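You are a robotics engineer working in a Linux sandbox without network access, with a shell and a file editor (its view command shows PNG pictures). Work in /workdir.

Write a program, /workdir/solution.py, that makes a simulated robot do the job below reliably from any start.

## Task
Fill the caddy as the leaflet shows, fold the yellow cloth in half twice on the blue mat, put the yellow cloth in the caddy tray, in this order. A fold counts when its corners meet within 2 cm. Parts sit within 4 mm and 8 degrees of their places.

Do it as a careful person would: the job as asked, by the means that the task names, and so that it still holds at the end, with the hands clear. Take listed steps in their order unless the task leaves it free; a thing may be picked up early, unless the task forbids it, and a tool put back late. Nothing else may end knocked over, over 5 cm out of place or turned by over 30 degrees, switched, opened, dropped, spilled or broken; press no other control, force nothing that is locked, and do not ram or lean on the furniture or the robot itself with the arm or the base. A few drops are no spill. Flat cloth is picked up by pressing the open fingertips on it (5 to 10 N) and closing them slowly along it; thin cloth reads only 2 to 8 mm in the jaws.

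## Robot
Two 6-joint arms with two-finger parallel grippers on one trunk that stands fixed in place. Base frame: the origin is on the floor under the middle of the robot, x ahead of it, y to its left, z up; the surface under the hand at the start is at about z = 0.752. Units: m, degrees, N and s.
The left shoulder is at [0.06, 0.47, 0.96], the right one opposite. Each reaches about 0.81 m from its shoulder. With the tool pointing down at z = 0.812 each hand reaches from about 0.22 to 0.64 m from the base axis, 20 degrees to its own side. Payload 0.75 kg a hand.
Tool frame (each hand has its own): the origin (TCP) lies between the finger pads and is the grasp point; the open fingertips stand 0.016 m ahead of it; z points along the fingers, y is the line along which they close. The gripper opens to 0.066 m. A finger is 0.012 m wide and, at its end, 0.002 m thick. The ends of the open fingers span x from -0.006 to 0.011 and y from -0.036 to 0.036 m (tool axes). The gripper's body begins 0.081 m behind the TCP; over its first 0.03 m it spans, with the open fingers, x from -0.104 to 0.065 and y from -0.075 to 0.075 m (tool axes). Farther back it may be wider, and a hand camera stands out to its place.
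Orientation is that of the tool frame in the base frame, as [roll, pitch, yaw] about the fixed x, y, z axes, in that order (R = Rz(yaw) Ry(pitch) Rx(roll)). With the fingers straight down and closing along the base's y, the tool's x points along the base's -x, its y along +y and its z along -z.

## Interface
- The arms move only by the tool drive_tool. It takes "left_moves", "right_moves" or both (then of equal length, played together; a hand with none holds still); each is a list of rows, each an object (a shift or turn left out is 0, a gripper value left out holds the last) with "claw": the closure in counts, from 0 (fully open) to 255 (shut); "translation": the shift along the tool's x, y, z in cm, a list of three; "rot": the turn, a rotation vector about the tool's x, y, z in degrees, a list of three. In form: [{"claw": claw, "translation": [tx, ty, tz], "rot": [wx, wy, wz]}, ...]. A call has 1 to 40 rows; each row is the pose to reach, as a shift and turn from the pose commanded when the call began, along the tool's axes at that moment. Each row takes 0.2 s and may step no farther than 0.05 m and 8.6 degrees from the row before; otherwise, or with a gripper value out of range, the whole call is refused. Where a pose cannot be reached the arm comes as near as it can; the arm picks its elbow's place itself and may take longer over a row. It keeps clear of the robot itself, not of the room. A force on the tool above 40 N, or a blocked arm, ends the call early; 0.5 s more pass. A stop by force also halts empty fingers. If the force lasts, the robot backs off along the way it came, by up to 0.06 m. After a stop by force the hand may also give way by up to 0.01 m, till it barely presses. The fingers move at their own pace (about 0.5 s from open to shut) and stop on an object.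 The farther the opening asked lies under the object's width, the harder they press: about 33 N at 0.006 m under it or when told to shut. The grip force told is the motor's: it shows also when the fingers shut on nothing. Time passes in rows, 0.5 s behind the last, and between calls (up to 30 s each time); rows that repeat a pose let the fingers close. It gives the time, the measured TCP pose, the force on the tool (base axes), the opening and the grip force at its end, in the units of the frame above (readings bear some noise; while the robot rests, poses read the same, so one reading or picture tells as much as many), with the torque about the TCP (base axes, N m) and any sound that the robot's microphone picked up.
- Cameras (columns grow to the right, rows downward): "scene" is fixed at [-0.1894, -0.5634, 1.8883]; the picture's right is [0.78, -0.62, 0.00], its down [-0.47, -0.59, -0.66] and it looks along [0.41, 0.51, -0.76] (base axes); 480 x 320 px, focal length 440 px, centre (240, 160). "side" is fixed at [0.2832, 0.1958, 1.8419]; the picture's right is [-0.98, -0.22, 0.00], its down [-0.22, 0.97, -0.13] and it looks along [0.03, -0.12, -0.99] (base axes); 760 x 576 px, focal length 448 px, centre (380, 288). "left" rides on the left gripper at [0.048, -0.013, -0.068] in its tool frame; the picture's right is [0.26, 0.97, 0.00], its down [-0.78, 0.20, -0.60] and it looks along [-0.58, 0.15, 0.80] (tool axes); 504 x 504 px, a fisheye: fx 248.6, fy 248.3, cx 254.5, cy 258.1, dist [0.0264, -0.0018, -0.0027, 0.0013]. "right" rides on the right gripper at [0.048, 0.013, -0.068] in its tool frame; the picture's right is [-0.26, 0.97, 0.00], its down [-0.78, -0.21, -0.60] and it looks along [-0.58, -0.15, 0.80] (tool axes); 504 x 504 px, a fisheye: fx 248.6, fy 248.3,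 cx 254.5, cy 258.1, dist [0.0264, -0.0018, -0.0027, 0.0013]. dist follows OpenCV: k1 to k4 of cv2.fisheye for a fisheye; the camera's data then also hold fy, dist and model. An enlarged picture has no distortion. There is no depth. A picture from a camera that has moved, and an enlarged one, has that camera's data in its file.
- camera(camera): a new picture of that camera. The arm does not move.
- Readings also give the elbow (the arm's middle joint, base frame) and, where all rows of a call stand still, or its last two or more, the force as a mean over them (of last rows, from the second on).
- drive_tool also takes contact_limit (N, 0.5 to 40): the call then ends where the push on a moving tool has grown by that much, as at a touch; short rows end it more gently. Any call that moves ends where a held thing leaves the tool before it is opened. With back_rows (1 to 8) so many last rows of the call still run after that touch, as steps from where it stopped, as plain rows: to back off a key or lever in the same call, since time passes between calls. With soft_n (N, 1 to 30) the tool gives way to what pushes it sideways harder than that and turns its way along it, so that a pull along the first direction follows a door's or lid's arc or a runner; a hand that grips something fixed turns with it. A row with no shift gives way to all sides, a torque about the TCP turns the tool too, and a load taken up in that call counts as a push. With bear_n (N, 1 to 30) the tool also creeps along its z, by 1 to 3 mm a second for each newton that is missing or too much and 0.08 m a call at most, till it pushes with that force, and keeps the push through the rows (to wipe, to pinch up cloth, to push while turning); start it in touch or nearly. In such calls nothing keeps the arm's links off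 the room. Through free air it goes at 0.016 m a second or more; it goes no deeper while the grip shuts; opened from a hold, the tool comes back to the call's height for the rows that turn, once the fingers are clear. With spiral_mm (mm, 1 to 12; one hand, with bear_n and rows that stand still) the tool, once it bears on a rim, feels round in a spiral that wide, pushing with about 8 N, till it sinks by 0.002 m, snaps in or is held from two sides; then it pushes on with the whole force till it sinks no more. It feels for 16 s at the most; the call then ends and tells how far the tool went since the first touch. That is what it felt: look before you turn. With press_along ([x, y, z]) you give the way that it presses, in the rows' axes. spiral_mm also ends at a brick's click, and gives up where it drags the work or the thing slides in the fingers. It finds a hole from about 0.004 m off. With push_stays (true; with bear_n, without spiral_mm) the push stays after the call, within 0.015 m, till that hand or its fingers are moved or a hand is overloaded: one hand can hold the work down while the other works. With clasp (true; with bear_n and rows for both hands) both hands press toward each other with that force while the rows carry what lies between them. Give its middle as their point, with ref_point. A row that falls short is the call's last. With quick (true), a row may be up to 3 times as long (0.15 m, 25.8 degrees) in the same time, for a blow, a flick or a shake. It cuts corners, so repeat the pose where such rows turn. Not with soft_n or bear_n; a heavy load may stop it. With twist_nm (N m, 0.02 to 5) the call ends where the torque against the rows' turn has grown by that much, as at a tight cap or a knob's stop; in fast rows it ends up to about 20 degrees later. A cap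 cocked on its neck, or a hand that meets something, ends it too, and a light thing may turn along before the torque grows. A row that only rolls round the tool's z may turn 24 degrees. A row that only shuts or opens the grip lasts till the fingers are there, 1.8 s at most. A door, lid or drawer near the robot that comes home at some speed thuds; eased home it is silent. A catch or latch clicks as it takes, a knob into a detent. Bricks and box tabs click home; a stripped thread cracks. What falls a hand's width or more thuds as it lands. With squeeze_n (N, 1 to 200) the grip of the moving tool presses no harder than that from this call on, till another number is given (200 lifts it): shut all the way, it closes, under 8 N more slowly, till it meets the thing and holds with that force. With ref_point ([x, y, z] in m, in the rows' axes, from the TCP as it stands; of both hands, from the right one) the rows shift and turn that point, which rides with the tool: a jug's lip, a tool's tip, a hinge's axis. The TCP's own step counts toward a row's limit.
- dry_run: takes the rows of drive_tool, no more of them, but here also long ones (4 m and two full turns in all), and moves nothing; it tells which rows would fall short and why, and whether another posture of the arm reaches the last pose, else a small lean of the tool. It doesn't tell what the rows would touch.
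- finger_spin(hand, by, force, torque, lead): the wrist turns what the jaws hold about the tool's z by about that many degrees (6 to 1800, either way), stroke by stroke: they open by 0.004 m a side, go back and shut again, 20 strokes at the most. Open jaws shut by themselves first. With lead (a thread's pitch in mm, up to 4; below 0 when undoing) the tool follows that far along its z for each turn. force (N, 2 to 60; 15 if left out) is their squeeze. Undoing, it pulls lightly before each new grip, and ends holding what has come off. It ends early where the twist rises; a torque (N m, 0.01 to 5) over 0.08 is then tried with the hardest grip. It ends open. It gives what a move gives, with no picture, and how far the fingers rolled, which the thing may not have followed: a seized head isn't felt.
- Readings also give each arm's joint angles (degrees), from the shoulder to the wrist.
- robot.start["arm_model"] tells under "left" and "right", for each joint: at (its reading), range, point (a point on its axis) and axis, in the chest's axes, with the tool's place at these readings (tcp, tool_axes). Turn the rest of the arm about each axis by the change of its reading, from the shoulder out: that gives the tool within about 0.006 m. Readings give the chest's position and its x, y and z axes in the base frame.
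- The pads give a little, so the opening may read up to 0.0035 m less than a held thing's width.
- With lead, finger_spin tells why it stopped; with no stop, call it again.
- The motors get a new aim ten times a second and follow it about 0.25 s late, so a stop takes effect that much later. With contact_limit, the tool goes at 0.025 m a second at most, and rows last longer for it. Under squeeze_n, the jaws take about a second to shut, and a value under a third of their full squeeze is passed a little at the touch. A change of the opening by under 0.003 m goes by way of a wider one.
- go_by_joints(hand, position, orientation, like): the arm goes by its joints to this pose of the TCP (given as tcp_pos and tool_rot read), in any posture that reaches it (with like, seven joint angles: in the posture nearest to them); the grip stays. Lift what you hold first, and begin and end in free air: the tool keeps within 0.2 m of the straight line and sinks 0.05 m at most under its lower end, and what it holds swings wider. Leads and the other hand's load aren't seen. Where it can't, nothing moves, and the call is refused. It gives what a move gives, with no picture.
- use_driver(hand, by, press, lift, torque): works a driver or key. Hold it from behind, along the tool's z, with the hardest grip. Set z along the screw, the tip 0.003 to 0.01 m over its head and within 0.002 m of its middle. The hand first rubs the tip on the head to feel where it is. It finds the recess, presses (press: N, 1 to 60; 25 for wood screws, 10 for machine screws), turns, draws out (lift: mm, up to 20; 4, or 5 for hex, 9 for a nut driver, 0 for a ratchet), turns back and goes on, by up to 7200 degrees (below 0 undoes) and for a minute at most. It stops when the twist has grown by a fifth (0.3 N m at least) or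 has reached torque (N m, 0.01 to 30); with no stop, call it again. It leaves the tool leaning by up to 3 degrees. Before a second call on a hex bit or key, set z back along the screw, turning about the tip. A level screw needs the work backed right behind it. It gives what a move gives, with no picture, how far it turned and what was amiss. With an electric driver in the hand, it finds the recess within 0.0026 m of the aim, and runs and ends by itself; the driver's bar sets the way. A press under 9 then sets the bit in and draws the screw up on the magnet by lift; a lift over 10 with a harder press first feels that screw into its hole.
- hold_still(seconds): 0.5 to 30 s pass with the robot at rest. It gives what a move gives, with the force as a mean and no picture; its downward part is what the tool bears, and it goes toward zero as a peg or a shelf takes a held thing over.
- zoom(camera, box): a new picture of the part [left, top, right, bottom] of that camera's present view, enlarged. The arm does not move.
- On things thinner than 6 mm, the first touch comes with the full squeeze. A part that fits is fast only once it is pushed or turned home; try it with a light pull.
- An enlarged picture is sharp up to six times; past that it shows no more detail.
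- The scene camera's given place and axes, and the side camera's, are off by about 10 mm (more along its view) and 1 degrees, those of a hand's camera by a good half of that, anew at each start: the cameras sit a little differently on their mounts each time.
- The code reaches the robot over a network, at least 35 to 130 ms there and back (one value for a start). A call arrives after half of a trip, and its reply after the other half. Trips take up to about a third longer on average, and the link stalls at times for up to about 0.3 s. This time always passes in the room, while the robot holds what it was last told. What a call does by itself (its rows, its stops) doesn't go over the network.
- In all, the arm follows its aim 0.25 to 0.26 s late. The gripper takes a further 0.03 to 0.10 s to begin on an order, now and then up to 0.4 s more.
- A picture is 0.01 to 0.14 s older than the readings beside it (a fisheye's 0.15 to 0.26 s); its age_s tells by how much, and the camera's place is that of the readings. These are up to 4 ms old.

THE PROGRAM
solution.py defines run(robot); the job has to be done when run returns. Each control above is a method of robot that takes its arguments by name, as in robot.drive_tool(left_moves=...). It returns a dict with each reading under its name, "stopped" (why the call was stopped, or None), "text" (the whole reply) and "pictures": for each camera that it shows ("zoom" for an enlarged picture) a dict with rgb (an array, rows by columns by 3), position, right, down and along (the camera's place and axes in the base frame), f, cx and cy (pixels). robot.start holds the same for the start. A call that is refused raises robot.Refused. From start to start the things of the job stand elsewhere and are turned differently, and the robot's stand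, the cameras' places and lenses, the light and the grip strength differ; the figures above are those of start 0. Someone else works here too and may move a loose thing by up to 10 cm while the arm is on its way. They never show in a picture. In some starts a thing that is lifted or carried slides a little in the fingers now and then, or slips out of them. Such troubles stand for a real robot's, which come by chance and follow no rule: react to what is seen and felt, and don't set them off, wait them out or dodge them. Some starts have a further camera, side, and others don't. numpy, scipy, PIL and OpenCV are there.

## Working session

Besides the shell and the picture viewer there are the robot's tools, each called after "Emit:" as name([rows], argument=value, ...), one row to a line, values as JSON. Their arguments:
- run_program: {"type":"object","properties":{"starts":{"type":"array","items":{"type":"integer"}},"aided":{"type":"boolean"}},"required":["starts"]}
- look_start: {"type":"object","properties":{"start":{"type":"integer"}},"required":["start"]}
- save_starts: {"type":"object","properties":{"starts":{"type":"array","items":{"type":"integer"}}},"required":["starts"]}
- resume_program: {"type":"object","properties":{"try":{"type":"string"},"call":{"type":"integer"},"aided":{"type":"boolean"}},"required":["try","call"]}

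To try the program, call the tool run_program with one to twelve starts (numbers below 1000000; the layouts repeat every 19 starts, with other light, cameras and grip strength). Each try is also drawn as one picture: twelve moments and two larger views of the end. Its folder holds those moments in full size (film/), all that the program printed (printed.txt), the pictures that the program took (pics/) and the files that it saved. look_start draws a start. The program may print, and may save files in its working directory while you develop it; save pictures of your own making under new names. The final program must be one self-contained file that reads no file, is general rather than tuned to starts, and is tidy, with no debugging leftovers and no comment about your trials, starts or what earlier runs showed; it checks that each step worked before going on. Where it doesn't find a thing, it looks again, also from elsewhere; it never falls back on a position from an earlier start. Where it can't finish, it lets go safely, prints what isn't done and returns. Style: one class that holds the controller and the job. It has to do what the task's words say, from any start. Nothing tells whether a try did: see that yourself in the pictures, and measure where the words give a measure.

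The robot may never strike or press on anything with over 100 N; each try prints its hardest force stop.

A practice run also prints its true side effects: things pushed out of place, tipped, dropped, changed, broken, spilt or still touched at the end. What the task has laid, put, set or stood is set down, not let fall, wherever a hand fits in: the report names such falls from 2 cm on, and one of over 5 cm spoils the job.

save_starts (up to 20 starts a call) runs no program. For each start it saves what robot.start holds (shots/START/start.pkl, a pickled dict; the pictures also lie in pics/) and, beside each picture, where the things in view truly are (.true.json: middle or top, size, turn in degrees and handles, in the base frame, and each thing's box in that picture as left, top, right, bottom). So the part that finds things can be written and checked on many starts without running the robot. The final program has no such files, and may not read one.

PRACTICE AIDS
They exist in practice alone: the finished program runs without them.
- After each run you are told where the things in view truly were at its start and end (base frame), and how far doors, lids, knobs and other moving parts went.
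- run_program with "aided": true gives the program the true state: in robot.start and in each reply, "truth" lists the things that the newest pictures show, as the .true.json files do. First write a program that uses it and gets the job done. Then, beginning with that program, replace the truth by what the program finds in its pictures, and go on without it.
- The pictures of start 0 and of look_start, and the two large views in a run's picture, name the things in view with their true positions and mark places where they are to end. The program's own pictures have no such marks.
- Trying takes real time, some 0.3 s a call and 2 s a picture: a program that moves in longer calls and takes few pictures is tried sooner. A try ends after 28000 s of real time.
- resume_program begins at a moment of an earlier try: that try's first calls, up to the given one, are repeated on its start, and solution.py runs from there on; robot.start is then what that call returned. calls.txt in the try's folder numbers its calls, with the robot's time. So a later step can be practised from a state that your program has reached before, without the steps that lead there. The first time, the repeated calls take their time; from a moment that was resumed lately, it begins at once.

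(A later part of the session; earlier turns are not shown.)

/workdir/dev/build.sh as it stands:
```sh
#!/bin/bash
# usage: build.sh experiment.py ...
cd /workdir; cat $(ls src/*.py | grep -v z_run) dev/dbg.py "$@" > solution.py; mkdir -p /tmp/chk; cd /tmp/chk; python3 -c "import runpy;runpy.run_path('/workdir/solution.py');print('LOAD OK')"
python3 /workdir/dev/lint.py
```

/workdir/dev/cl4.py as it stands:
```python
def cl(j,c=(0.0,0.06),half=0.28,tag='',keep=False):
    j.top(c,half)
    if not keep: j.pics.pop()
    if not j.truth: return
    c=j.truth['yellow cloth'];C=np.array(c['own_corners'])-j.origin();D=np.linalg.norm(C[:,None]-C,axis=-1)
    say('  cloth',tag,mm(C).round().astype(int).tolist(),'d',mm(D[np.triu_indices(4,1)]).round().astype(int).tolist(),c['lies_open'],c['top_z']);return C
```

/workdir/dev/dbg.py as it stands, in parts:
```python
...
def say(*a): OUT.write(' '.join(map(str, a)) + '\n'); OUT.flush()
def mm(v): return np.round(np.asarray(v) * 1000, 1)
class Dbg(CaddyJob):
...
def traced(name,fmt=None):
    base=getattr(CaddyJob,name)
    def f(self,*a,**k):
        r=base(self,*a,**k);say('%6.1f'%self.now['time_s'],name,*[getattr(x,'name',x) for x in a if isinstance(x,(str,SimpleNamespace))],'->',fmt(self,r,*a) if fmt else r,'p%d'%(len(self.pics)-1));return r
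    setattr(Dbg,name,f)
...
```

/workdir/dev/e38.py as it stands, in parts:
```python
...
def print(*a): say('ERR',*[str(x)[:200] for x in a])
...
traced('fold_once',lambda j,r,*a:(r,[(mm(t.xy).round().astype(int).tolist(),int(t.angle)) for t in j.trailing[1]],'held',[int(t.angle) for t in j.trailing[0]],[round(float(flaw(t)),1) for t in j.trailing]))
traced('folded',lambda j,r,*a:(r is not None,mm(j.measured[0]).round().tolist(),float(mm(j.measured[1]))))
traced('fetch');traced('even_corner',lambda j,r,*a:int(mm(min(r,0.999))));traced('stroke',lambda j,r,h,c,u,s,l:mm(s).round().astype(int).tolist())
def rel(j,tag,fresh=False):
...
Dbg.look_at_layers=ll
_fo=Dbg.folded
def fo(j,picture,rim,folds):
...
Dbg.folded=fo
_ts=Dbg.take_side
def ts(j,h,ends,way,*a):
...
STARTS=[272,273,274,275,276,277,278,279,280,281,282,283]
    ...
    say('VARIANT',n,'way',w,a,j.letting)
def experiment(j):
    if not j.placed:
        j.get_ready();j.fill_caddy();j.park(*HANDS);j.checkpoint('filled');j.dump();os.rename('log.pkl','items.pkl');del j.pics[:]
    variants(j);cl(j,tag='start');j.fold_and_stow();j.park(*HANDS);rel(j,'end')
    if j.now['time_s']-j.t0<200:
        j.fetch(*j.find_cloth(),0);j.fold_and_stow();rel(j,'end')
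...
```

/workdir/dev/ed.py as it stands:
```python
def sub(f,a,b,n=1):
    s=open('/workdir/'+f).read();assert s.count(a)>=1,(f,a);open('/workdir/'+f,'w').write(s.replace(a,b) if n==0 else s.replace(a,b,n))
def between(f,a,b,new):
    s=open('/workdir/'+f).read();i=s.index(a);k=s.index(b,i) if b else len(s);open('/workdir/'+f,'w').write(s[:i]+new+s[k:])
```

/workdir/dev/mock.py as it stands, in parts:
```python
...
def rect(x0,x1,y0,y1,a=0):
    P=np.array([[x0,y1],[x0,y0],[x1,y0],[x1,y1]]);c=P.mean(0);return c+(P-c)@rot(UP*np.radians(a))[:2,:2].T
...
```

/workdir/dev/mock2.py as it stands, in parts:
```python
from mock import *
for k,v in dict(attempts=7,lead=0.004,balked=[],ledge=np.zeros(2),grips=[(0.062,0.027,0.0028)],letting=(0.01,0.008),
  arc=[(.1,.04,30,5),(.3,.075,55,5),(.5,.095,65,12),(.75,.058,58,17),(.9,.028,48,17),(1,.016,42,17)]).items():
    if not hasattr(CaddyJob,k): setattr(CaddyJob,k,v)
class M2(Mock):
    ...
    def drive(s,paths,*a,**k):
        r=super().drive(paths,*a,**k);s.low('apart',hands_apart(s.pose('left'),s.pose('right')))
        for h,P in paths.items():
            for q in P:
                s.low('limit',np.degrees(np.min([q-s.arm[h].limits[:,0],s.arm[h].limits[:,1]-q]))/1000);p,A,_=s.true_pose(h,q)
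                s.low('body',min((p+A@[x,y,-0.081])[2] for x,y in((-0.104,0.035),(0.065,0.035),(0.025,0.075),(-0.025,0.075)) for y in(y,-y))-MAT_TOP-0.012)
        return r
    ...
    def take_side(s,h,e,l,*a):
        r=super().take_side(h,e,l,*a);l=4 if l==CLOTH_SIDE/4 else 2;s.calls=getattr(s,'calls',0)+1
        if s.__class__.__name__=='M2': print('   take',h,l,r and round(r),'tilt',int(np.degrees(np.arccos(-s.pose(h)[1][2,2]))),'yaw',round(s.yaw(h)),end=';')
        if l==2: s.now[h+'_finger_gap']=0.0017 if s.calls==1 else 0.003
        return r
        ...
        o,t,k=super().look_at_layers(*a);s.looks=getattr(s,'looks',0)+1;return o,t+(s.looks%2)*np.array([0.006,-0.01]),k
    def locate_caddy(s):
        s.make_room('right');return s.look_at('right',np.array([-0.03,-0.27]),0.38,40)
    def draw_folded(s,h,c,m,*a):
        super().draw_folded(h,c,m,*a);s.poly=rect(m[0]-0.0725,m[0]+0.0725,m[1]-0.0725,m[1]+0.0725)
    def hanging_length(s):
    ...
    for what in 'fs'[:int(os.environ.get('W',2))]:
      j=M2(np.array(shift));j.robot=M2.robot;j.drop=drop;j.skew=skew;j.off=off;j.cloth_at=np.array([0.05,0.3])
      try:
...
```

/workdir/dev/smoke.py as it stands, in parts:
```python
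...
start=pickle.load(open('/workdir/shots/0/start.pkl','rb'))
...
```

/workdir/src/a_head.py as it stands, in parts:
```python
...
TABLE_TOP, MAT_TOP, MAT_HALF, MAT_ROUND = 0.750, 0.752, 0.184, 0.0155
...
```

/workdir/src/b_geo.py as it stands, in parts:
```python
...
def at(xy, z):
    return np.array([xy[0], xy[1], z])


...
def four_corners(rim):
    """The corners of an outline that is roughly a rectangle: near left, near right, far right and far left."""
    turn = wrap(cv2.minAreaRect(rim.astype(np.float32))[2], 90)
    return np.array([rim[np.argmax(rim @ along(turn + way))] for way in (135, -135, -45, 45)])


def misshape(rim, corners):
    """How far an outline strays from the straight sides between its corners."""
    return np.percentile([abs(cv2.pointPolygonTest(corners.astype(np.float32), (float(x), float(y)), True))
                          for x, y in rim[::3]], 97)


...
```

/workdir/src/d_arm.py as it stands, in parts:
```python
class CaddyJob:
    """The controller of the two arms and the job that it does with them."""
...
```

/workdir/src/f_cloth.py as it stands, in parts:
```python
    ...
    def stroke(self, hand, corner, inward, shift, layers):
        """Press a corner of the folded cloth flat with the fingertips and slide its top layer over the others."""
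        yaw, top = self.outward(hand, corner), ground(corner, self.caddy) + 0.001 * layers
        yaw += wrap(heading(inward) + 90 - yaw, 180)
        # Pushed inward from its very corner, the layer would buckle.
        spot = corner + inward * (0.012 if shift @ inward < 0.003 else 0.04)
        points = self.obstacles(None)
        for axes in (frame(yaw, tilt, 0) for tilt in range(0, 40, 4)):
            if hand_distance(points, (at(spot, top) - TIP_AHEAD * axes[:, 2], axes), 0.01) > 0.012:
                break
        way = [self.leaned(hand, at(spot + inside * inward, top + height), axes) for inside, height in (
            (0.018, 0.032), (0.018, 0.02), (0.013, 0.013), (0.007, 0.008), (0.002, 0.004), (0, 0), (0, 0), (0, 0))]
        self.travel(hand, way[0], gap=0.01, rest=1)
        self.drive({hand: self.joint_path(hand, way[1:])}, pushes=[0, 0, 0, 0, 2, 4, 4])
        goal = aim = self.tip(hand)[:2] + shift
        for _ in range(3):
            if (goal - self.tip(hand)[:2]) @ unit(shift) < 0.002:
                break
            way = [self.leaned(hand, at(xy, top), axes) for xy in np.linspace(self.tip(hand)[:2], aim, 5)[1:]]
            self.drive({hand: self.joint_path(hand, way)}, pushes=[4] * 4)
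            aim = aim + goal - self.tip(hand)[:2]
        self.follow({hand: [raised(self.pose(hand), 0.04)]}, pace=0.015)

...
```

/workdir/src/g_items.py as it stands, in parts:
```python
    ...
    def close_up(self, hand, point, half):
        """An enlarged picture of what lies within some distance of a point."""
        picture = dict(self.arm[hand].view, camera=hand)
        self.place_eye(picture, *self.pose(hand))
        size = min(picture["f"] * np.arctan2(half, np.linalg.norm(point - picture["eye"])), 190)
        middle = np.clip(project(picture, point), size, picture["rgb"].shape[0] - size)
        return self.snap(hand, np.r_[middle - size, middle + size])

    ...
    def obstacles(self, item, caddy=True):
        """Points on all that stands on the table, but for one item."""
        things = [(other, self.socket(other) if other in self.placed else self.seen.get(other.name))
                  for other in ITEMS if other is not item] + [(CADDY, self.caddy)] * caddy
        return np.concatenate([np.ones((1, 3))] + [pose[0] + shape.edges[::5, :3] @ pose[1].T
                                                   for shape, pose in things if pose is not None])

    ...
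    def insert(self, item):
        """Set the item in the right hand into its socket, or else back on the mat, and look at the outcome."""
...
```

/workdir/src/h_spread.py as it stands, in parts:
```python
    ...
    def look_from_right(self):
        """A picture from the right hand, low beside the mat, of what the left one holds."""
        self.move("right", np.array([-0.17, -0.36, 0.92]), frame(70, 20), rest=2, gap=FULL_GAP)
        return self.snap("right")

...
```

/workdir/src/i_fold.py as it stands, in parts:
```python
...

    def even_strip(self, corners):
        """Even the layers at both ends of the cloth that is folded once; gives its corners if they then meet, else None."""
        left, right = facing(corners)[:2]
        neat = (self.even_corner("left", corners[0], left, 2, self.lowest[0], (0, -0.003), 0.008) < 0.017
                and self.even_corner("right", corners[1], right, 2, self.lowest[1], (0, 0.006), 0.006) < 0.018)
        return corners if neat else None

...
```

```bash
cd /workdir && cat src/g_items.py | head -120; cat dev/dbg.py; grep -n "def folded_corners" -A22 src/b_geo.py; grep -n "def facing" -A8 src/b_geo.py;  grep -n "def creased" -A22 src/b_geo.py; grep -n "def layer_corners" -A45 src/b_geo.py
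```

```text
    # Finding the caddy and the items

    def close_up(self, hand, point, half):
        """An enlarged picture of what lies within some distance of a point."""
        picture = dict(self.arm[hand].view, camera=hand)
        self.place_eye(picture, *self.pose(hand))
        size = min(picture["f"] * np.arctan2(half, np.linalg.norm(point - picture["eye"])), 190)
        middle = np.clip(project(picture, point), size, picture["rgb"].shape[0] - size)
        return self.snap(hand, np.r_[middle - size, middle + size])

    def make_room(self, hand):
        """Take the other hand back to its own side."""
        other = HANDS[hand == "left"]
        if np.linalg.norm(self.pose(other)[0] - self.park_pose(other)[0]) > 0.03:
            self.park(other)

    def socket(self, item):
        origin, axes = self.caddy
        return at(origin[:2] + axes[:2, :2] @ item.socket, SOCKET_FLOOR), axes

    def locate_caddy(self):
        self.make_room("right")
        for x, y, yaw in ((-0.03, -0.27, 40), (-0.05, -0.33, 0), (-0.03, -0.22, 70), (-0.08, -0.4, 20), (-0.06, -0.15, 40)):
            picture = self.look_at("right", np.array([x, y]), 0.38, yaw)
            score, pose = find_caddy(picture)
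            if self.caddy is not None:
                guesses = [turned(self.caddy, yaw) for yaw in range(-9, 10, 3)]
                score, pose = max((score, pose), fit_caddy(picture, guesses, 0.024), key=lambda one: one[0])
            if score > 0.5 - 0.03 * len(self.placed):
                self.caddy = pose
                return picture
        raise RuntimeError("the caddy was not found")

    def in_socket(self, picture, item):
        """Whether a picture shows an item standing at the bottom of its socket."""
        socket = self.socket(item)
        shifts = np.concatenate([level_shifts(0.003, 0.0015) + height * UP for height in np.arange(-0.002, 0.032, 0.002)])
        score, pose = match(picture, item, socket, shifts, BAR_TOP, 0.002, 0.3)
        return score > 0.55 and match(picture, item, socket, level_shifts(0.003, 0.001), BAR_TOP, 0.002, 0.3)[0] > 0.85 * score

    def note_items(self, picture, least=0.55):
        """Note where a picture shows the loose items; gives the names of those that it shows."""
        found = {item.name: find_item(picture, item, self.caddy) for item in ITEMS if item not in self.placed}
        found = {name: pose for name, (score, pose) in found.items() if score > least}
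        self.seen.update(found)
        return set(found)

    def survey(self, wanted, near=None):
        """Look over the table, first near a place and then from more sides, until the wanted items have been seen."""
        views = [("left", -0.08, 0.27, -60), ("left", -0.05, 0.12, 0), ("left", -0.02, 0.33, 10), ("left", -0.12, 0.36, -100),
                 ("right", -0.05, -0.1, 40), ("right", -0.03, -0.3, 0), ("right", -0.1, -0.4, 70), ("right", 0.08, -0.3, 90)]
        if near is not None:
            views.sort(key=lambda view: np.linalg.norm(view[1:3] - near[:2]))
        missing = {item.name for item in wanted}
        for least in (0.55, 0.38):
            for hand, x, y, yaw in views:
                self.make_room(hand)
                picture = self.look_at(hand, np.array([x, y]), 0.38, yaw)
                missing -= self.note_items(picture, least)
                if hand == "left" and y > 0.2:
                    self.heap = np.pad(cloth_outline(picture, 0.765)[::4], ((0, 0), (0, 1)), constant_values=0.79)
                if not missing:
                    return
        raise RuntimeError(f"the {min(missing)} was not found")

    def obstacles(self, item, caddy=True):
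        """Points on all that stands on the table, but for one item."""
        things = [(other, self.socket(other) if other in self.placed else self.seen.get(other.name))
                  for other in ITEMS if other is not item] + [(CADDY, self.caddy)] * caddy
        return np.concatenate([np.ones((1, 3))] + [pose[0] + shape.edges[::5, :3] @ pose[1].T
                                                   for shape, pose in things if pose is not None])

    # Planning how to hold an item

    def reaches(self, hand, pose, reach=0.59):
        wrist = pose[0] - WRIST_BEHIND * pose[1][:, 2]
        if (np.linalg.norm(wrist - self.shoulder(hand)) > reach or np.linalg.norm((wrist - self.to_mat[1])[:2]) < TRUNK_ROOM
                or any(np.linalg.norm(wrist - spot) < 0.02 for spot in self.balked)):
            return False
        try:
            q = self.posture(hand, *pose)
        except RuntimeError:
            return False
        return q[4] > 0.2 and abs(q[5]) < 2.6

    def best_hold(self, hand, item, pose, grasp, gap, lift=0.05):
        """The tool's pose that holds an item at a place with the most room round the hand, and that room."""
        points, options = self.obstacles(item), [(-1, None, -1)]
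        for turn in np.arange(0, 360 if is_upright(pose) else 1, 90 if item.square else 15):
            hold = compose(turned(pose, turn), inverse(grasp))
            twist = abs(wrap(heading(hold[1][:, 1]) - 90 - self.outward(hand, pose[0])))
            if twist < 135 and self.reaches(hand, hold) and self.reaches(hand, raised(hold, lift), 0.595):
                room = hand_distance(points, hold, gap)
                options.append((min(room, 0.014) - 2.5e-5 * twist, hold, room))
        return max(options, key=lambda option: option[0])[1:]

    def grasp_of(self, item, tilt):
        """An item's pose in the tool's axes. A steep tilt is for one that lies, so the fingertips stay off the table."""
        axes, lean = frame(0, tilt), np.radians(90 - abs(tilt))
        back = TIP_AHEAD - (item.width / 2 - 0.002 - 0.006 * np.sin(lean)) / np.cos(lean) if abs(tilt) > 45 else 0
        return inverse((min(item.grip, 0.05 if abs(tilt) == 90 else 1) * UP - back * axes[:, 2], axes))

    def plan_grasp(self, hand, item, goal, pose=None):
        """How a hand can take an item so as to leave it at a goal: the tool's pose, its opening and the grasp."""
        pose = pose or self.seen[item.name]
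        tilts = range(0, 25, 3) if is_upright(pose) else (55, -50) if is_upright(goal) else (-90, 90)
        for least, spare in ((0.005, 0.022), (0.003, 0.014), (0.0005, 0.009)):
            for tilt in tilts:
                grasp, gap = self.grasp_of(item, tilt), 2 * item.radius + spare
                first, last = ((p[0], p[1] * [-1, -1, 1]) if tilt > 45 and not is_upright(p) else p for p in (pose, goal))
                hold, room = self.best_hold(hand, item, first, grasp, gap, 0.07)
                if room > least and self.best_hold(hand, item, last, grasp, item.width + 0.008)[1] > least:
                    return hold, gap, grasp
        return None

    def free_spot(self, item, hands=HANDS):
        """A free place on the mat within easy reach of some hands."""
        spots = disc(0.22, 0.01)
        spots = spots[np.abs(spots).max(1) < MAT_HALF - 0.035]

import pickle, os, time, traceback
np.set_printoptions(precision=4, suppress=True, linewidth=200)
OUT = open('out.txt', 'w')
def say(*a): OUT.write(' '.join(map(str, a)) + '\n'); OUT.flush()
def mm(v): return np.round(np.asarray(v) * 1000, 1)
class Dbg(CaddyJob):
    n = 0; pics = []; truth = None
    def snap(self, camera, box=None):
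        p = super().snap(camera, box)
        p['q'] = self.arm[camera].q.copy() if camera in HANDS else None
        p['n'] = len(self.pics); p['t'] = self.now['time_s']; self.pics.append(p)
        if len(self.pics) > 4: self.pics[-5] = {k: v for k, v in self.pics[-5].items() if k not in ('image', 'labels', 'known')}
        return p
    def take(self, reply):
        super().take(reply)
        if reply.get('truth'): self.truth = {**(self.truth or {}), **{t['name']: t for t in reply['truth']}}
        if reply.get('stopped'): say('   stopped', reply['time_s'], reply['stopped'][:90])
    def drive(self, paths, *a, **o):
        ok = super().drive(paths, *a, **o)
        for h, P in paths.items():
            miss = np.linalg.norm(self.true_pose(h, P[-1])[0] - self.pose(h)[0])
            if ok and miss > 0.03: say('   MISS', h, mm(miss), self.now['text'][:160].replace('\n', ' '))
        return ok
    def learn_pose(self, p):
        a = self.pose(p['camera']); super().learn_pose(p); b = self.pose(p['camera'])
        if p['edge_fit'] < 0.8 or np.linalg.norm(b[0] - a[0]) > 0.003: say('   look', p['n'], p['camera'], 'fit %.2f sur %.1f' % (p['edge_fit'], p.get('surprise', 0)), 'd', mm(b[0] - a[0]), np.degrees(turn_of(b[1] @ a[1].T)).round(2))
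    def origin(self): return at(self.truth['blue mat']['top'], 0)
    def show(self, h, tag=''):
        r = self.now; say(tag, 't', r['time_s'], h, mm(self.pose(h)[0]), 'F', r[h + '_force'], 'gap', r[h + '_finger_gap'], r[h + '_gripper_force'])
    def top(self, c=(0, 0), half=0.27, cam='side', z=0.76):
        cam = cam if cam in self.fixed else 'scene'; p = self.fixed[cam]; P = at(c, z); P = self.to_mat[0].T @ (P - self.to_mat[1])
        d = P - p['position']; z = d @ p['along']; u = p['f'] * (d @ p['right']) / z + p['cx']; v = p['f'] * (d @ p['down']) / z + p['cy']; k = p['f'] * half / z
        H, W = p['rgb'].shape[:2]
        return self.snap(cam, [max(0, u - k), max(0, v - k), min(W, u + k), min(H, v + k)])
    def checkpoint(self, name):
        self.take(self.robot.hold_still(seconds=0.5))
        d = {k: v for k, v in self.__dict__.items() if k not in ('robot', 'now')}
        d.pop('last_fit', 0); pickle.dump(d, open(f'ck_{name}.pkl', 'wb')); say('CHECKPOINT', name, self.now['time_s'])
    @classmethod
    def begin(cls, robot, ck=None):
        if robot.start['time_s'] > 0:
            import glob
            for f in sorted(glob.glob('/workdir/runs/*/out.txt')):
                for l in open(f):
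                    w = l.split()
                    if w[:1] == ['CHECKPOINT'] and abs(float(w[2]) - robot.start['time_s']) < 0.051:
                        g = os.path.dirname(f) + f'/ck_{w[1]}.pkl'; d = pickle.load(open(g, 'rb')); k = cls.__new__(cls); k.__dict__.update(d)
                        if all(np.abs(d['arm'][h].q - np.radians(robot.start[h + '_joint angles'])[JOINTS]).max() < 0.01 for h in HANDS): ck = g
            say('FROM', ck)
        if ck is None:
            j = cls(robot); j.fixed = {k: v for k, v in robot.start['pictures'].items() if k not in HANDS}; return j
        j = cls.__new__(cls); j.__dict__.update(pickle.load(open(ck, 'rb'))); j.robot = robot; j.take(robot.start)
        j.placed = [i for i in ITEMS if i.name in [o.name for o in j.placed]]
        for h in HANDS:
            if not hasattr(j.arm[h], 'view'): j.arm[h].view = dict(rgb=np.zeros((504, 504, 3), np.uint8), f=248.6, fy=248.3, cx=254.5, cy=258.1, dist=[0.0264, -0.0018, -0.0027, 0.0013], model='fisheye')
        return j
    def dump(self):
        pickle.dump(dict(pics=[{k: v for k, v in p.items() if k not in ('image', 'labels', 'known')} for p in self.pics], arm=self.arm, to_mat=self.to_mat, truth=self.truth), open('log.pkl', 'wb'))
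def run(robot):
    j = None
    try: j = Dbg.begin(robot, globals().get('CK')); experiment(j)
    except Exception: say(traceback.format_exc()[-1800:])
    try: j.dump()
    except Exception: say(traceback.format_exc()[-600:])
NAMES=dict(zip([i.name for i in ITEMS],['screen mist bottle','dusting brush','swab box','lens pen','dropper bottle']))
def traced(name,fmt=None):
    base=getattr(CaddyJob,name)
    def f(self,*a,**k):
        r=base(self,*a,**k);say('%6.1f'%self.now['time_s'],name,*[getattr(x,'name',x) for x in a if isinstance(x,(str,SimpleNamespace))],'->',fmt(self,r,*a) if fmt else r,'p%d'%(len(self.pics)-1));return r
    setattr(Dbg,name,f)
def true_of(j,item):
    t=(j.truth or {}).get(NAMES[item.name]);return None if t is None else np.array(t['centre'])-j.origin()
def f_grasp(j,r,h,item):
    if r is None: return 'LOST gap %.4f'%j.gap(h)
    p=r;pose=p['known'][0][1];sc=j.last_fit[1][0] if j.last_fit[0] is p else -1;p['fit']=(item.name,pose);t=true_of(j,item)
    return 'sc %.2f gap %.1f foot %s tilt %s'%(sc,j.gap(h)*1000,mm(j.grasp[0]),np.degrees(j.grasp[1][:2,2]).round(1))+('' if t is None else ' err %s T%s'%(mm(pose[0]+pose[1][:,2]*item.height/2-t),j.truth[NAMES[item.name]]['tilt']))
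Dbg.last_fit=(None,)
traced('in_socket');traced('next_step',lambda j,r,it:(r[0],r[1] and mm(r[1][0]).round().tolist(),'from',mm(j.seen[it.name][0]).round().tolist(),'up' if is_upright(j.seen[it.name]) else 'LYING'))
traced('enter_socket',lambda j,r,it:(r,mm(getattr(j,'seat_miss',0)).tolist()))
traced('check_grasp',f_grasp)
traced('pick',lambda j,r,h,it,g:(r,mm(j.pose(h)[0]).round().tolist(),round(heading(j.pose(h)[1][:,1])-90),mm(j.grasp[0]).tolist() if r else None,j.gap(h)))
for n in('survey',): traced(n)
traced('insert',lambda j,r,it:(r,round(float(getattr(j,'caddy_score',0)),2),mm(j.socket(it)[0]).tolist()))
traced('locate_caddy',lambda j,r:(mm(j.caddy[0]).tolist(),round(heading(j.caddy[1][:,0]),2)))
traced('let_go',lambda j,r,h,it:mm(compose(j.at_release,j.had)[0]).tolist() if j.had else None);traced('items_in_place',lambda j,r:len(r));traced('give_up_item')
_lg=Dbg.let_go
def lg(j,h,*a): j.at_release=j.pose(h);j.had=j.grasp;return _lg(j,h,*a)
Dbg.let_go=lg
191:def folded_corners(rim, folds):
192-    """The corners of an outline if it is that of the cloth folded once or twice, else None."""
193-    corners = four_corners(rim)
194-    sides = np.linalg.norm(corners - np.roll(corners, -1, 0), axis=1)
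195-    fits = np.abs(sides - CLOTH_SIDE / np.tile([folds, 2], 2)).max() < 0.032 and misshape(rim, corners) < 0.025
196-    return corners if fits else None
197-
198-
199-def facing(corners):
200-    """For each of the folded cloth's corners, the two ways that its sides face."""
201-    near = heading(corners[0] - corners[1]) + 90
202-    return [along([near + first, near + second]).T for first, second in ((0, -90), (0, 90), (180, 90), (180, -90))]
203-
204-
205-def layer_edges(picture, corner, out, back, z):
206-    """Along one side of the folded cloth: distances from a corner, and how far out the outline and the top layer's edge lie there."""
207-    way, across = np.arange(-0.01, 0.07, 0.0005), np.arange(-0.0498, 0.025, 0.0004)
208-    xy = corner + way[:, None, None] * back + across[:, None] * out
209-    image = sample(picture["image"], project(picture, np.dstack([xy, np.full(xy.shape[:2], z)])))
210-    cloth, light = cloth_mask(image), ndimage.gaussian_filter(np.log(image[..., :2].sum(2) + 5), (2.5, 0.5))
211-    fall = np.roll(light, 2, 1) - np.roll(light, -2, 1)
212-    shadow = (fall > 0.11) & (fall >= np.roll(fall, -1, 1)) & np.roll(cloth, 7, 1) & np.roll(cloth, 1, 1) & (across > across[8])
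213-    rim = np.where(cloth.any(1), len(across) - 1 - np.argmax(cloth[:, ::-1], 1), 0)
199:def facing(corners):
200-    """For each of the folded cloth's corners, the two ways that its sides face."""
201-    near = heading(corners[0] - corners[1]) + 90
202-    return [along([near + first, near + second]).T for first, second in ((0, -90), (0, 90), (180, 90), (180, -90))]
203-
204-
205-def layer_edges(picture, corner, out, back, z):
206-    """Along one side of the folded cloth: distances from a corner, and how far out the outline and the top layer's edge lie there."""
207-    way, across = np.arange(-0.01, 0.07, 0.0005), np.arange(-0.0498, 0.025, 0.0004)
231:def creased(picture, corners, z):
232-    """Whether a turned-back corner or a pleat casts a shadow on the middle of the folded cloth."""
233-    steps = np.linspace(0.19, 0.81, 180)[:, None]
234-    near, far = (corners[a] + steps * (corners[b] - corners[a]) for a, b in ((0, 1), (3, 2)))
235-    xy = near + steps[:, None] * (far - near)
236-    image = sample(picture["image"], project(picture, np.dstack([xy, np.full(xy.shape[:2], z)])))
237-    return (ndimage.gaussian_gradient_magnitude(np.log(image[..., :2].sum(2) + 5), 1.5) > 0.06).sum() > 150
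238-
217:def layer_corners(picture, corner, outs, z):
218-    """Where the folded cloth's outline and its top layer have their corners, and how askew the top layer's edges run."""
219-    sides = [layer_edges(picture, corner, outs[k], -outs[1 - k], z) for k in range(2)]
220-
221-    def edge(layer, k, distance):
222-        way, edges = sides[k]
223-        return np.median(edges[layer, np.abs(way - np.clip(distance - offsets[layer, 1 - k], 0, 0.06)) < 0.011])
224-
225-    offsets = np.full((2, 2), -0.015)
226-    for _, layer, k in np.ndindex(3, 2, 2):
227-        offsets[layer, k] = edge(layer, k, 0.013)
228-    return *(corner + offsets @ outs), max(abs(edge(1, k, 0.04) - offsets[1, k]) for k in range(2))
229-
230-
231-def creased(picture, corners, z):
232-    """Whether a turned-back corner or a pleat casts a shadow on the middle of the folded cloth."""
233-    steps = np.linspace(0.19, 0.81, 180)[:, None]
234-    near, far = (corners[a] + steps * (corners[b] - corners[a]) for a, b in ((0, 1), (3, 2)))
235-    xy = near + steps[:, None] * (far - near)
236-    image = sample(picture["image"], project(picture, np.dstack([xy, np.full(xy.shape[:2], z)])))
237-    return (ndimage.gaussian_gradient_magnitude(np.log(image[..., :2].sum(2) + 5), 1.5) > 0.06).sum() > 150
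238-
```

```bash
cd /workdir && python3 - <<'E'
import sys;sys.path.insert(0,'dev')
from ed import sub
sub('src/i_fold.py','''def even_strip''','''def even_strip''')
sub('src/f_cloth.py','''        points = self.obstacles(None)
        for axes in''','''        points = self.obstacles(None, False)
        for axes in''')
sub('dev/mock2.py','''for k,v in dict(attempts=7,lead=0.004,balked=[],ledge=np.zeros(2),grips=[(0.062,0.027,0.0028)],letting=(0.01,0.008),
  arc=[(.1,.04,30,5),(.3,.075,55,5),(.5,.095,65,12),(.75,.058,58,17),(.9,.028,48,17),(1,.016,42,17)]).items():''',
'''for k,v in dict(balked=[],ledge=np.zeros(2),grips=[(0.066,0.027,0.0034)],bias=0.001,stow_bite=0.024,folds=0,poor_rounds=0,good_rounds=0,regrips=0,slip=0,lowest=None).items():''')
sub('dev/mock2.py',"r=super().drive(paths,*a,**k);","r=super().drive(paths,*a,**k);s.now['time_s']=s.t;")
sub('dev/mock2.py',"r and round(r),","round(r[1]),")
sub('dev/mock2.py',"        if l==2: s.now[h+'_finger_gap']=0.0017 if s.calls==1 else 0.003","        if l==2: s.now[h+'_finger_gap']=0.0017 if s.calls==1 else 0.003")
sub('dev/mock2.py',"    def locate_caddy(s):","""    def look_from_right(s):
        P=s.poly
        if s.calls>2: s.poly=np.array([P[0],P[0]+0.8*(P[1]-P[0]),P[3]+0.8*(P[2]-P[3]),P[3]])
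        r=super().look_from_right();s.poly=P;return r
    def locate_caddy(s):""")
sub('dev/mock2.py',"s.poly=rect(m[0]-0.0725,m[0]+0.0725,m[1]-0.0725,m[1]+0.0725)","s.poly=rect(m[0]-0.0725,m[0]+0.0725,m[1]-0.0725,m[1]+0.0725);print('drawn',h,m.round(3),round(s.t),end=';')")
sub('dev/mock2.py',"j.robot=M2.robot;","j.robot=M2.robot;j.now['time_s']=0;")
E
W=1 timeout 500 python3 dev/mock2.py 2>&1 | tail -60
```

```text
   take left 2 -4 tilt 18 yaw -19;   take left 2 -4 tilt 18 yaw -19;   take left 2 -4 tilt 18 yaw -19;   take left 4 -3 tilt 12 yaw -3;drawn left [-0.07  0.02] 448;   take right 4 0 tilt 12 yaw 0;drawn right [-0.07 -0.31] 496;ok f 512 0.058
(0, 0) {'room': (0.003, 'next_cloth_step.stow.draw_folded.release'), 'limit': (0.005, 'next_cloth_step.fold_again.take_side.scoop')}
   take left 2 4 tilt 14 yaw 4;   take left 2 4 tilt 14 yaw 4;   take left 2 4 tilt 14 yaw 4;   take left 4 5 tilt 12 yaw 5;drawn left [-0.08  0.02] 358;   take right 4 0 tilt 12 yaw 0;drawn right [-0.07 -0.31] 407;ok f 423 0.058
(0, 0) {'room': (0.003, 'next_cloth_step.stow.draw_folded.release'), 'limit': (0.007, 'next_cloth_step.fold_again.take_side.scoop')}
   take left 2 -4 tilt 14 yaw -4;   take left 2 -4 tilt 14 yaw -4;   take left 2 -4 tilt 14 yaw -4;   take left 4 -4 tilt 12 yaw -4;drawn left [-0.07 -0.03] 459;   take right 4 0 tilt 12 yaw 0;drawn right [-0.07 -0.31] 507;ok f 523 0.015
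(0, 0.05) {'room': (0.002, 'next_cloth_step.fold_once.lay_down.carry'), 'limit': (0.006, 'next_cloth_step.fold_again.take_side.scoop')}
   take left 2 5 tilt 21 yaw -25;   take left 2 5 tilt 21 yaw -25;   take left 2 5 tilt 21 yaw -25;   take right 4 5 tilt 12 yaw 5;drawn right [-0.07 -0.31] 401;ok f 417 0.07
(-0.05, -0.05) {'room': (0.003, 'next_cloth_step.stow.draw_folded.release'), 'apart': (0.011, 'next_cloth_step.fold_once.stretch.carry'), 'limit': (0.005, 'next_cloth_step.fold_again.take_side.scoop')}
   take left 2 0 tilt 7 yaw 0;   take left 2 0 tilt 7 yaw 0;   take left 2 0 tilt 7 yaw 0;   take left 4 1 tilt 12 yaw 1;drawn left [-0.07  0.  ] 355;   take right 4 0 tilt 12 yaw 0;drawn right [-0.07 -0.31] 403;ok f 419 0.015
(-0.05, 0.05) {'room': (0.003, 'next_cloth_step.stow.draw_folded.release'), 'limit': (0.009, 'next_cloth_step.fold_again.take_side.scoop')}
```

```bash
cd /workdir && python3 - <<'E'
s=open('dev/e38.py').read()
a=s.index("traced('folded'");b=s.index("traced('fetch')")
s=s[:a]+"""CaddyJob.measured=(None,np.zeros(2));CaddyJob.bias=0.001;CaddyJob.stow_bite=0.024
traced('even_strip',lambda j,r,*a:r is not None);traced('even_square',lambda j,r,*a:(r is not None,j.measured[0],mm(j.measured[1]).round().tolist()));traced('draw_in',lambda j,r,*a:mm(j.ledge).round().tolist())
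traced('fold_again');traced('stow')
"""+s[b:]
a=s.index("_fo=Dbg.folded");b=s.index("_ts=Dbg.take_side")
s=s[:a]+"""_fk=folded_corners
def folded_corners(rim,folds):
    j=Dbg.me;j.close_up(j.pics[-1]['camera'],at(rim.mean(0),MAT_TOP),0.2/folds+0.01);say('%6.1f peek whole%d -> 0 p%d'%(j.now['time_s'],folds,len(j.pics)-1))
    r=_fk(rim,folds);c=four_corners(rim);say('SHAPE',r is not None,mm(np.linalg.norm(c-np.roll(c,-1,0),axis=1)).round().tolist(),mm(misshape(rim,c)),mm(c.mean(0)).round().tolist());return r
_lr=Dbg.look_from_right
def lr(j):
    r=_lr(j)
    if traceback.extract_stack()[-2].name=='fold_again': say('%6.1f peek side -> 0 p%d'%(j.now['time_s'],len(j.pics)-1));rel(j,'_side',True)
    return r
Dbg.look_from_right=lr
_oc=on_cloth
def on_cloth(p,xy):
    r=_oc(p,xy)
    if traceback.extract_stack()[-2].name=='fold_again': say('BARED %.2f'%r.mean());p['probe']=xy
    return r
"""+s[b:]
a=s.index("STARTS=");b=s.index("def experiment")
s=s[:a]+"""STARTS=list(range(284,296))
def variants(j):
    m=re.search(r'start(\\d+)',os.getcwd());n=int(m.group(1));k=STARTS.index(n) if n in STARTS else n%12
    s=[0.0034,0.004][k%2];j.grips=[(0.066,0.027,s),(0.07,0.028,s+0.0005),(0.062,0.03,s+0.0005)];j.bias=[0.001,0.0025][k//2%2];j.stow_bite=[0.021,0.027,0.024][k//4];Dbg.me=j
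    say('VARIANT',n,'stack',s,'bias',j.bias,'stow',j.stow_bite)
"""+s[b:]
open('dev/e39.py','w').write(s)
E
dev/build.sh dev/cl4.py dev/e39.py && N=3500 timeout 400 python3 dev/smoke.py cl4.py e39.py 2>&1 | tail -30; grep -n "def on_cloth" -A6 src/b_geo.py
```

```text
LOAD OK
name? glob 1941
 381.4 even_square -> (True, np.False_, [0.0, 0.0]) p66
 386.4 locate_caddy -> ([-37.3, -308.1, 750.0], np.float64(-0.37)) p67
 400.0 scoop right -> (True, [-72.0, -49.0], 90, 'tilt', 12, 0.002, 0, 'slip', [-8, -6, -5, -4, -5, -4], (0.027, 0.006)) p68
 400.0 peek grip4 -> 0 p69
REL _grip (12,0,2) (0,-11,7) (2,13,17) max 26
 406.0 peek end4 -> 0 p70
REL _held (12,0,2) (0,-11,7) (2,13,17) max 26
TIP [ -65.6 -364.4  767. ] [-144.8   95.6  753. ]
  cloth draw_folded [[-138, -236, 753], [-126, -236, 755], [-138, -246, 760], [-136, -222, 770]] d [12, 13, 22, 17, 22, 26] 0 0
REL draw_folded (12,0,2) (0,-11,7) (2,13,17) max 26
 408.0 stow -> None p70
REL raw (12,0,2) (0,-11,7) (2,13,17) max 26
 412.2 shots raw -> 0 p73
SEEN r [0, 0] 0
 419.4 stroke right -> [3, -4] p73
REL raw (12,0,2) (0,-11,7) (2,13,17) max 26
 422.0 shots raw -> 0 p75
SEEN r [6, 10] 0
 422.0 even_corner right -> 14 p75
 424.0 even_square -> (True, np.False_, [0.0, 0.0]) p77
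  cloth end [[-138, -236, 753], [-126, -236, 755], [-138, -246, 760], [-136, -222, 770]] d [12, 13, 22, 17, 22, 26] 0 0
REL end (12,0,2) (0,-11,7) (2,13,17) max 26
ERR x
{'step': (0.015, 'fold_and_stow.next_cloth_step.fc.find_cloth.look_at.travel'), 'turn': (2.107, 'fold_and_stow.next_cloth_step.f.fold_once.take_ends.take_tip.look_at.travel'), 'J6': (22.807, 'fold_and_stow.next_cloth_step.f.fold_again'), 'J7': (75.631, 'fold_and_stow.next_cloth_step.f.fold_once.stretch.carry'), 'room': (0.006, 'fold_and_stow.next_cloth_step.f.stow.draw_folded.re_.release'), 'hands': (0.231, 'fold_and_stow.next_cloth_step.f.fold_once.take_ends.take_tip.look_at.travel'), 'apart': (0.042, 'fold_and_stow.next_cloth_step.f.fold_once.stretch.carry'), 'limit': (0.004, 'fold_and_stow.next_cloth_step.f.fold_again.ts.take_side.scoop'), 'body': (0.017, 'fold_and_stow.next_cloth_step.f.fold_again')}
^
  File "/workdir/dev/smoke.py", line 35, in drive_tool
    def drive_tool(s,**k): raise SystemError('first move')
                           ^^^^^^^^^^^^^^^^^^^^^^^^^^^^^^^
SystemError: first move

152:def on_cloth(picture, xy, z=MAT_TOP + 0.002):
153-    """Whether a picture shows cloth at each of some points."""
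154-    points = np.concatenate([xy, np.full((*xy.shape[:-1], 1), z)], -1)
155-    return sample(cloth_mask(picture["image"]).astype(np.float32), project(picture, points)) > 0.5
156-
157-
158-def disc(radius, step=0.001):
```

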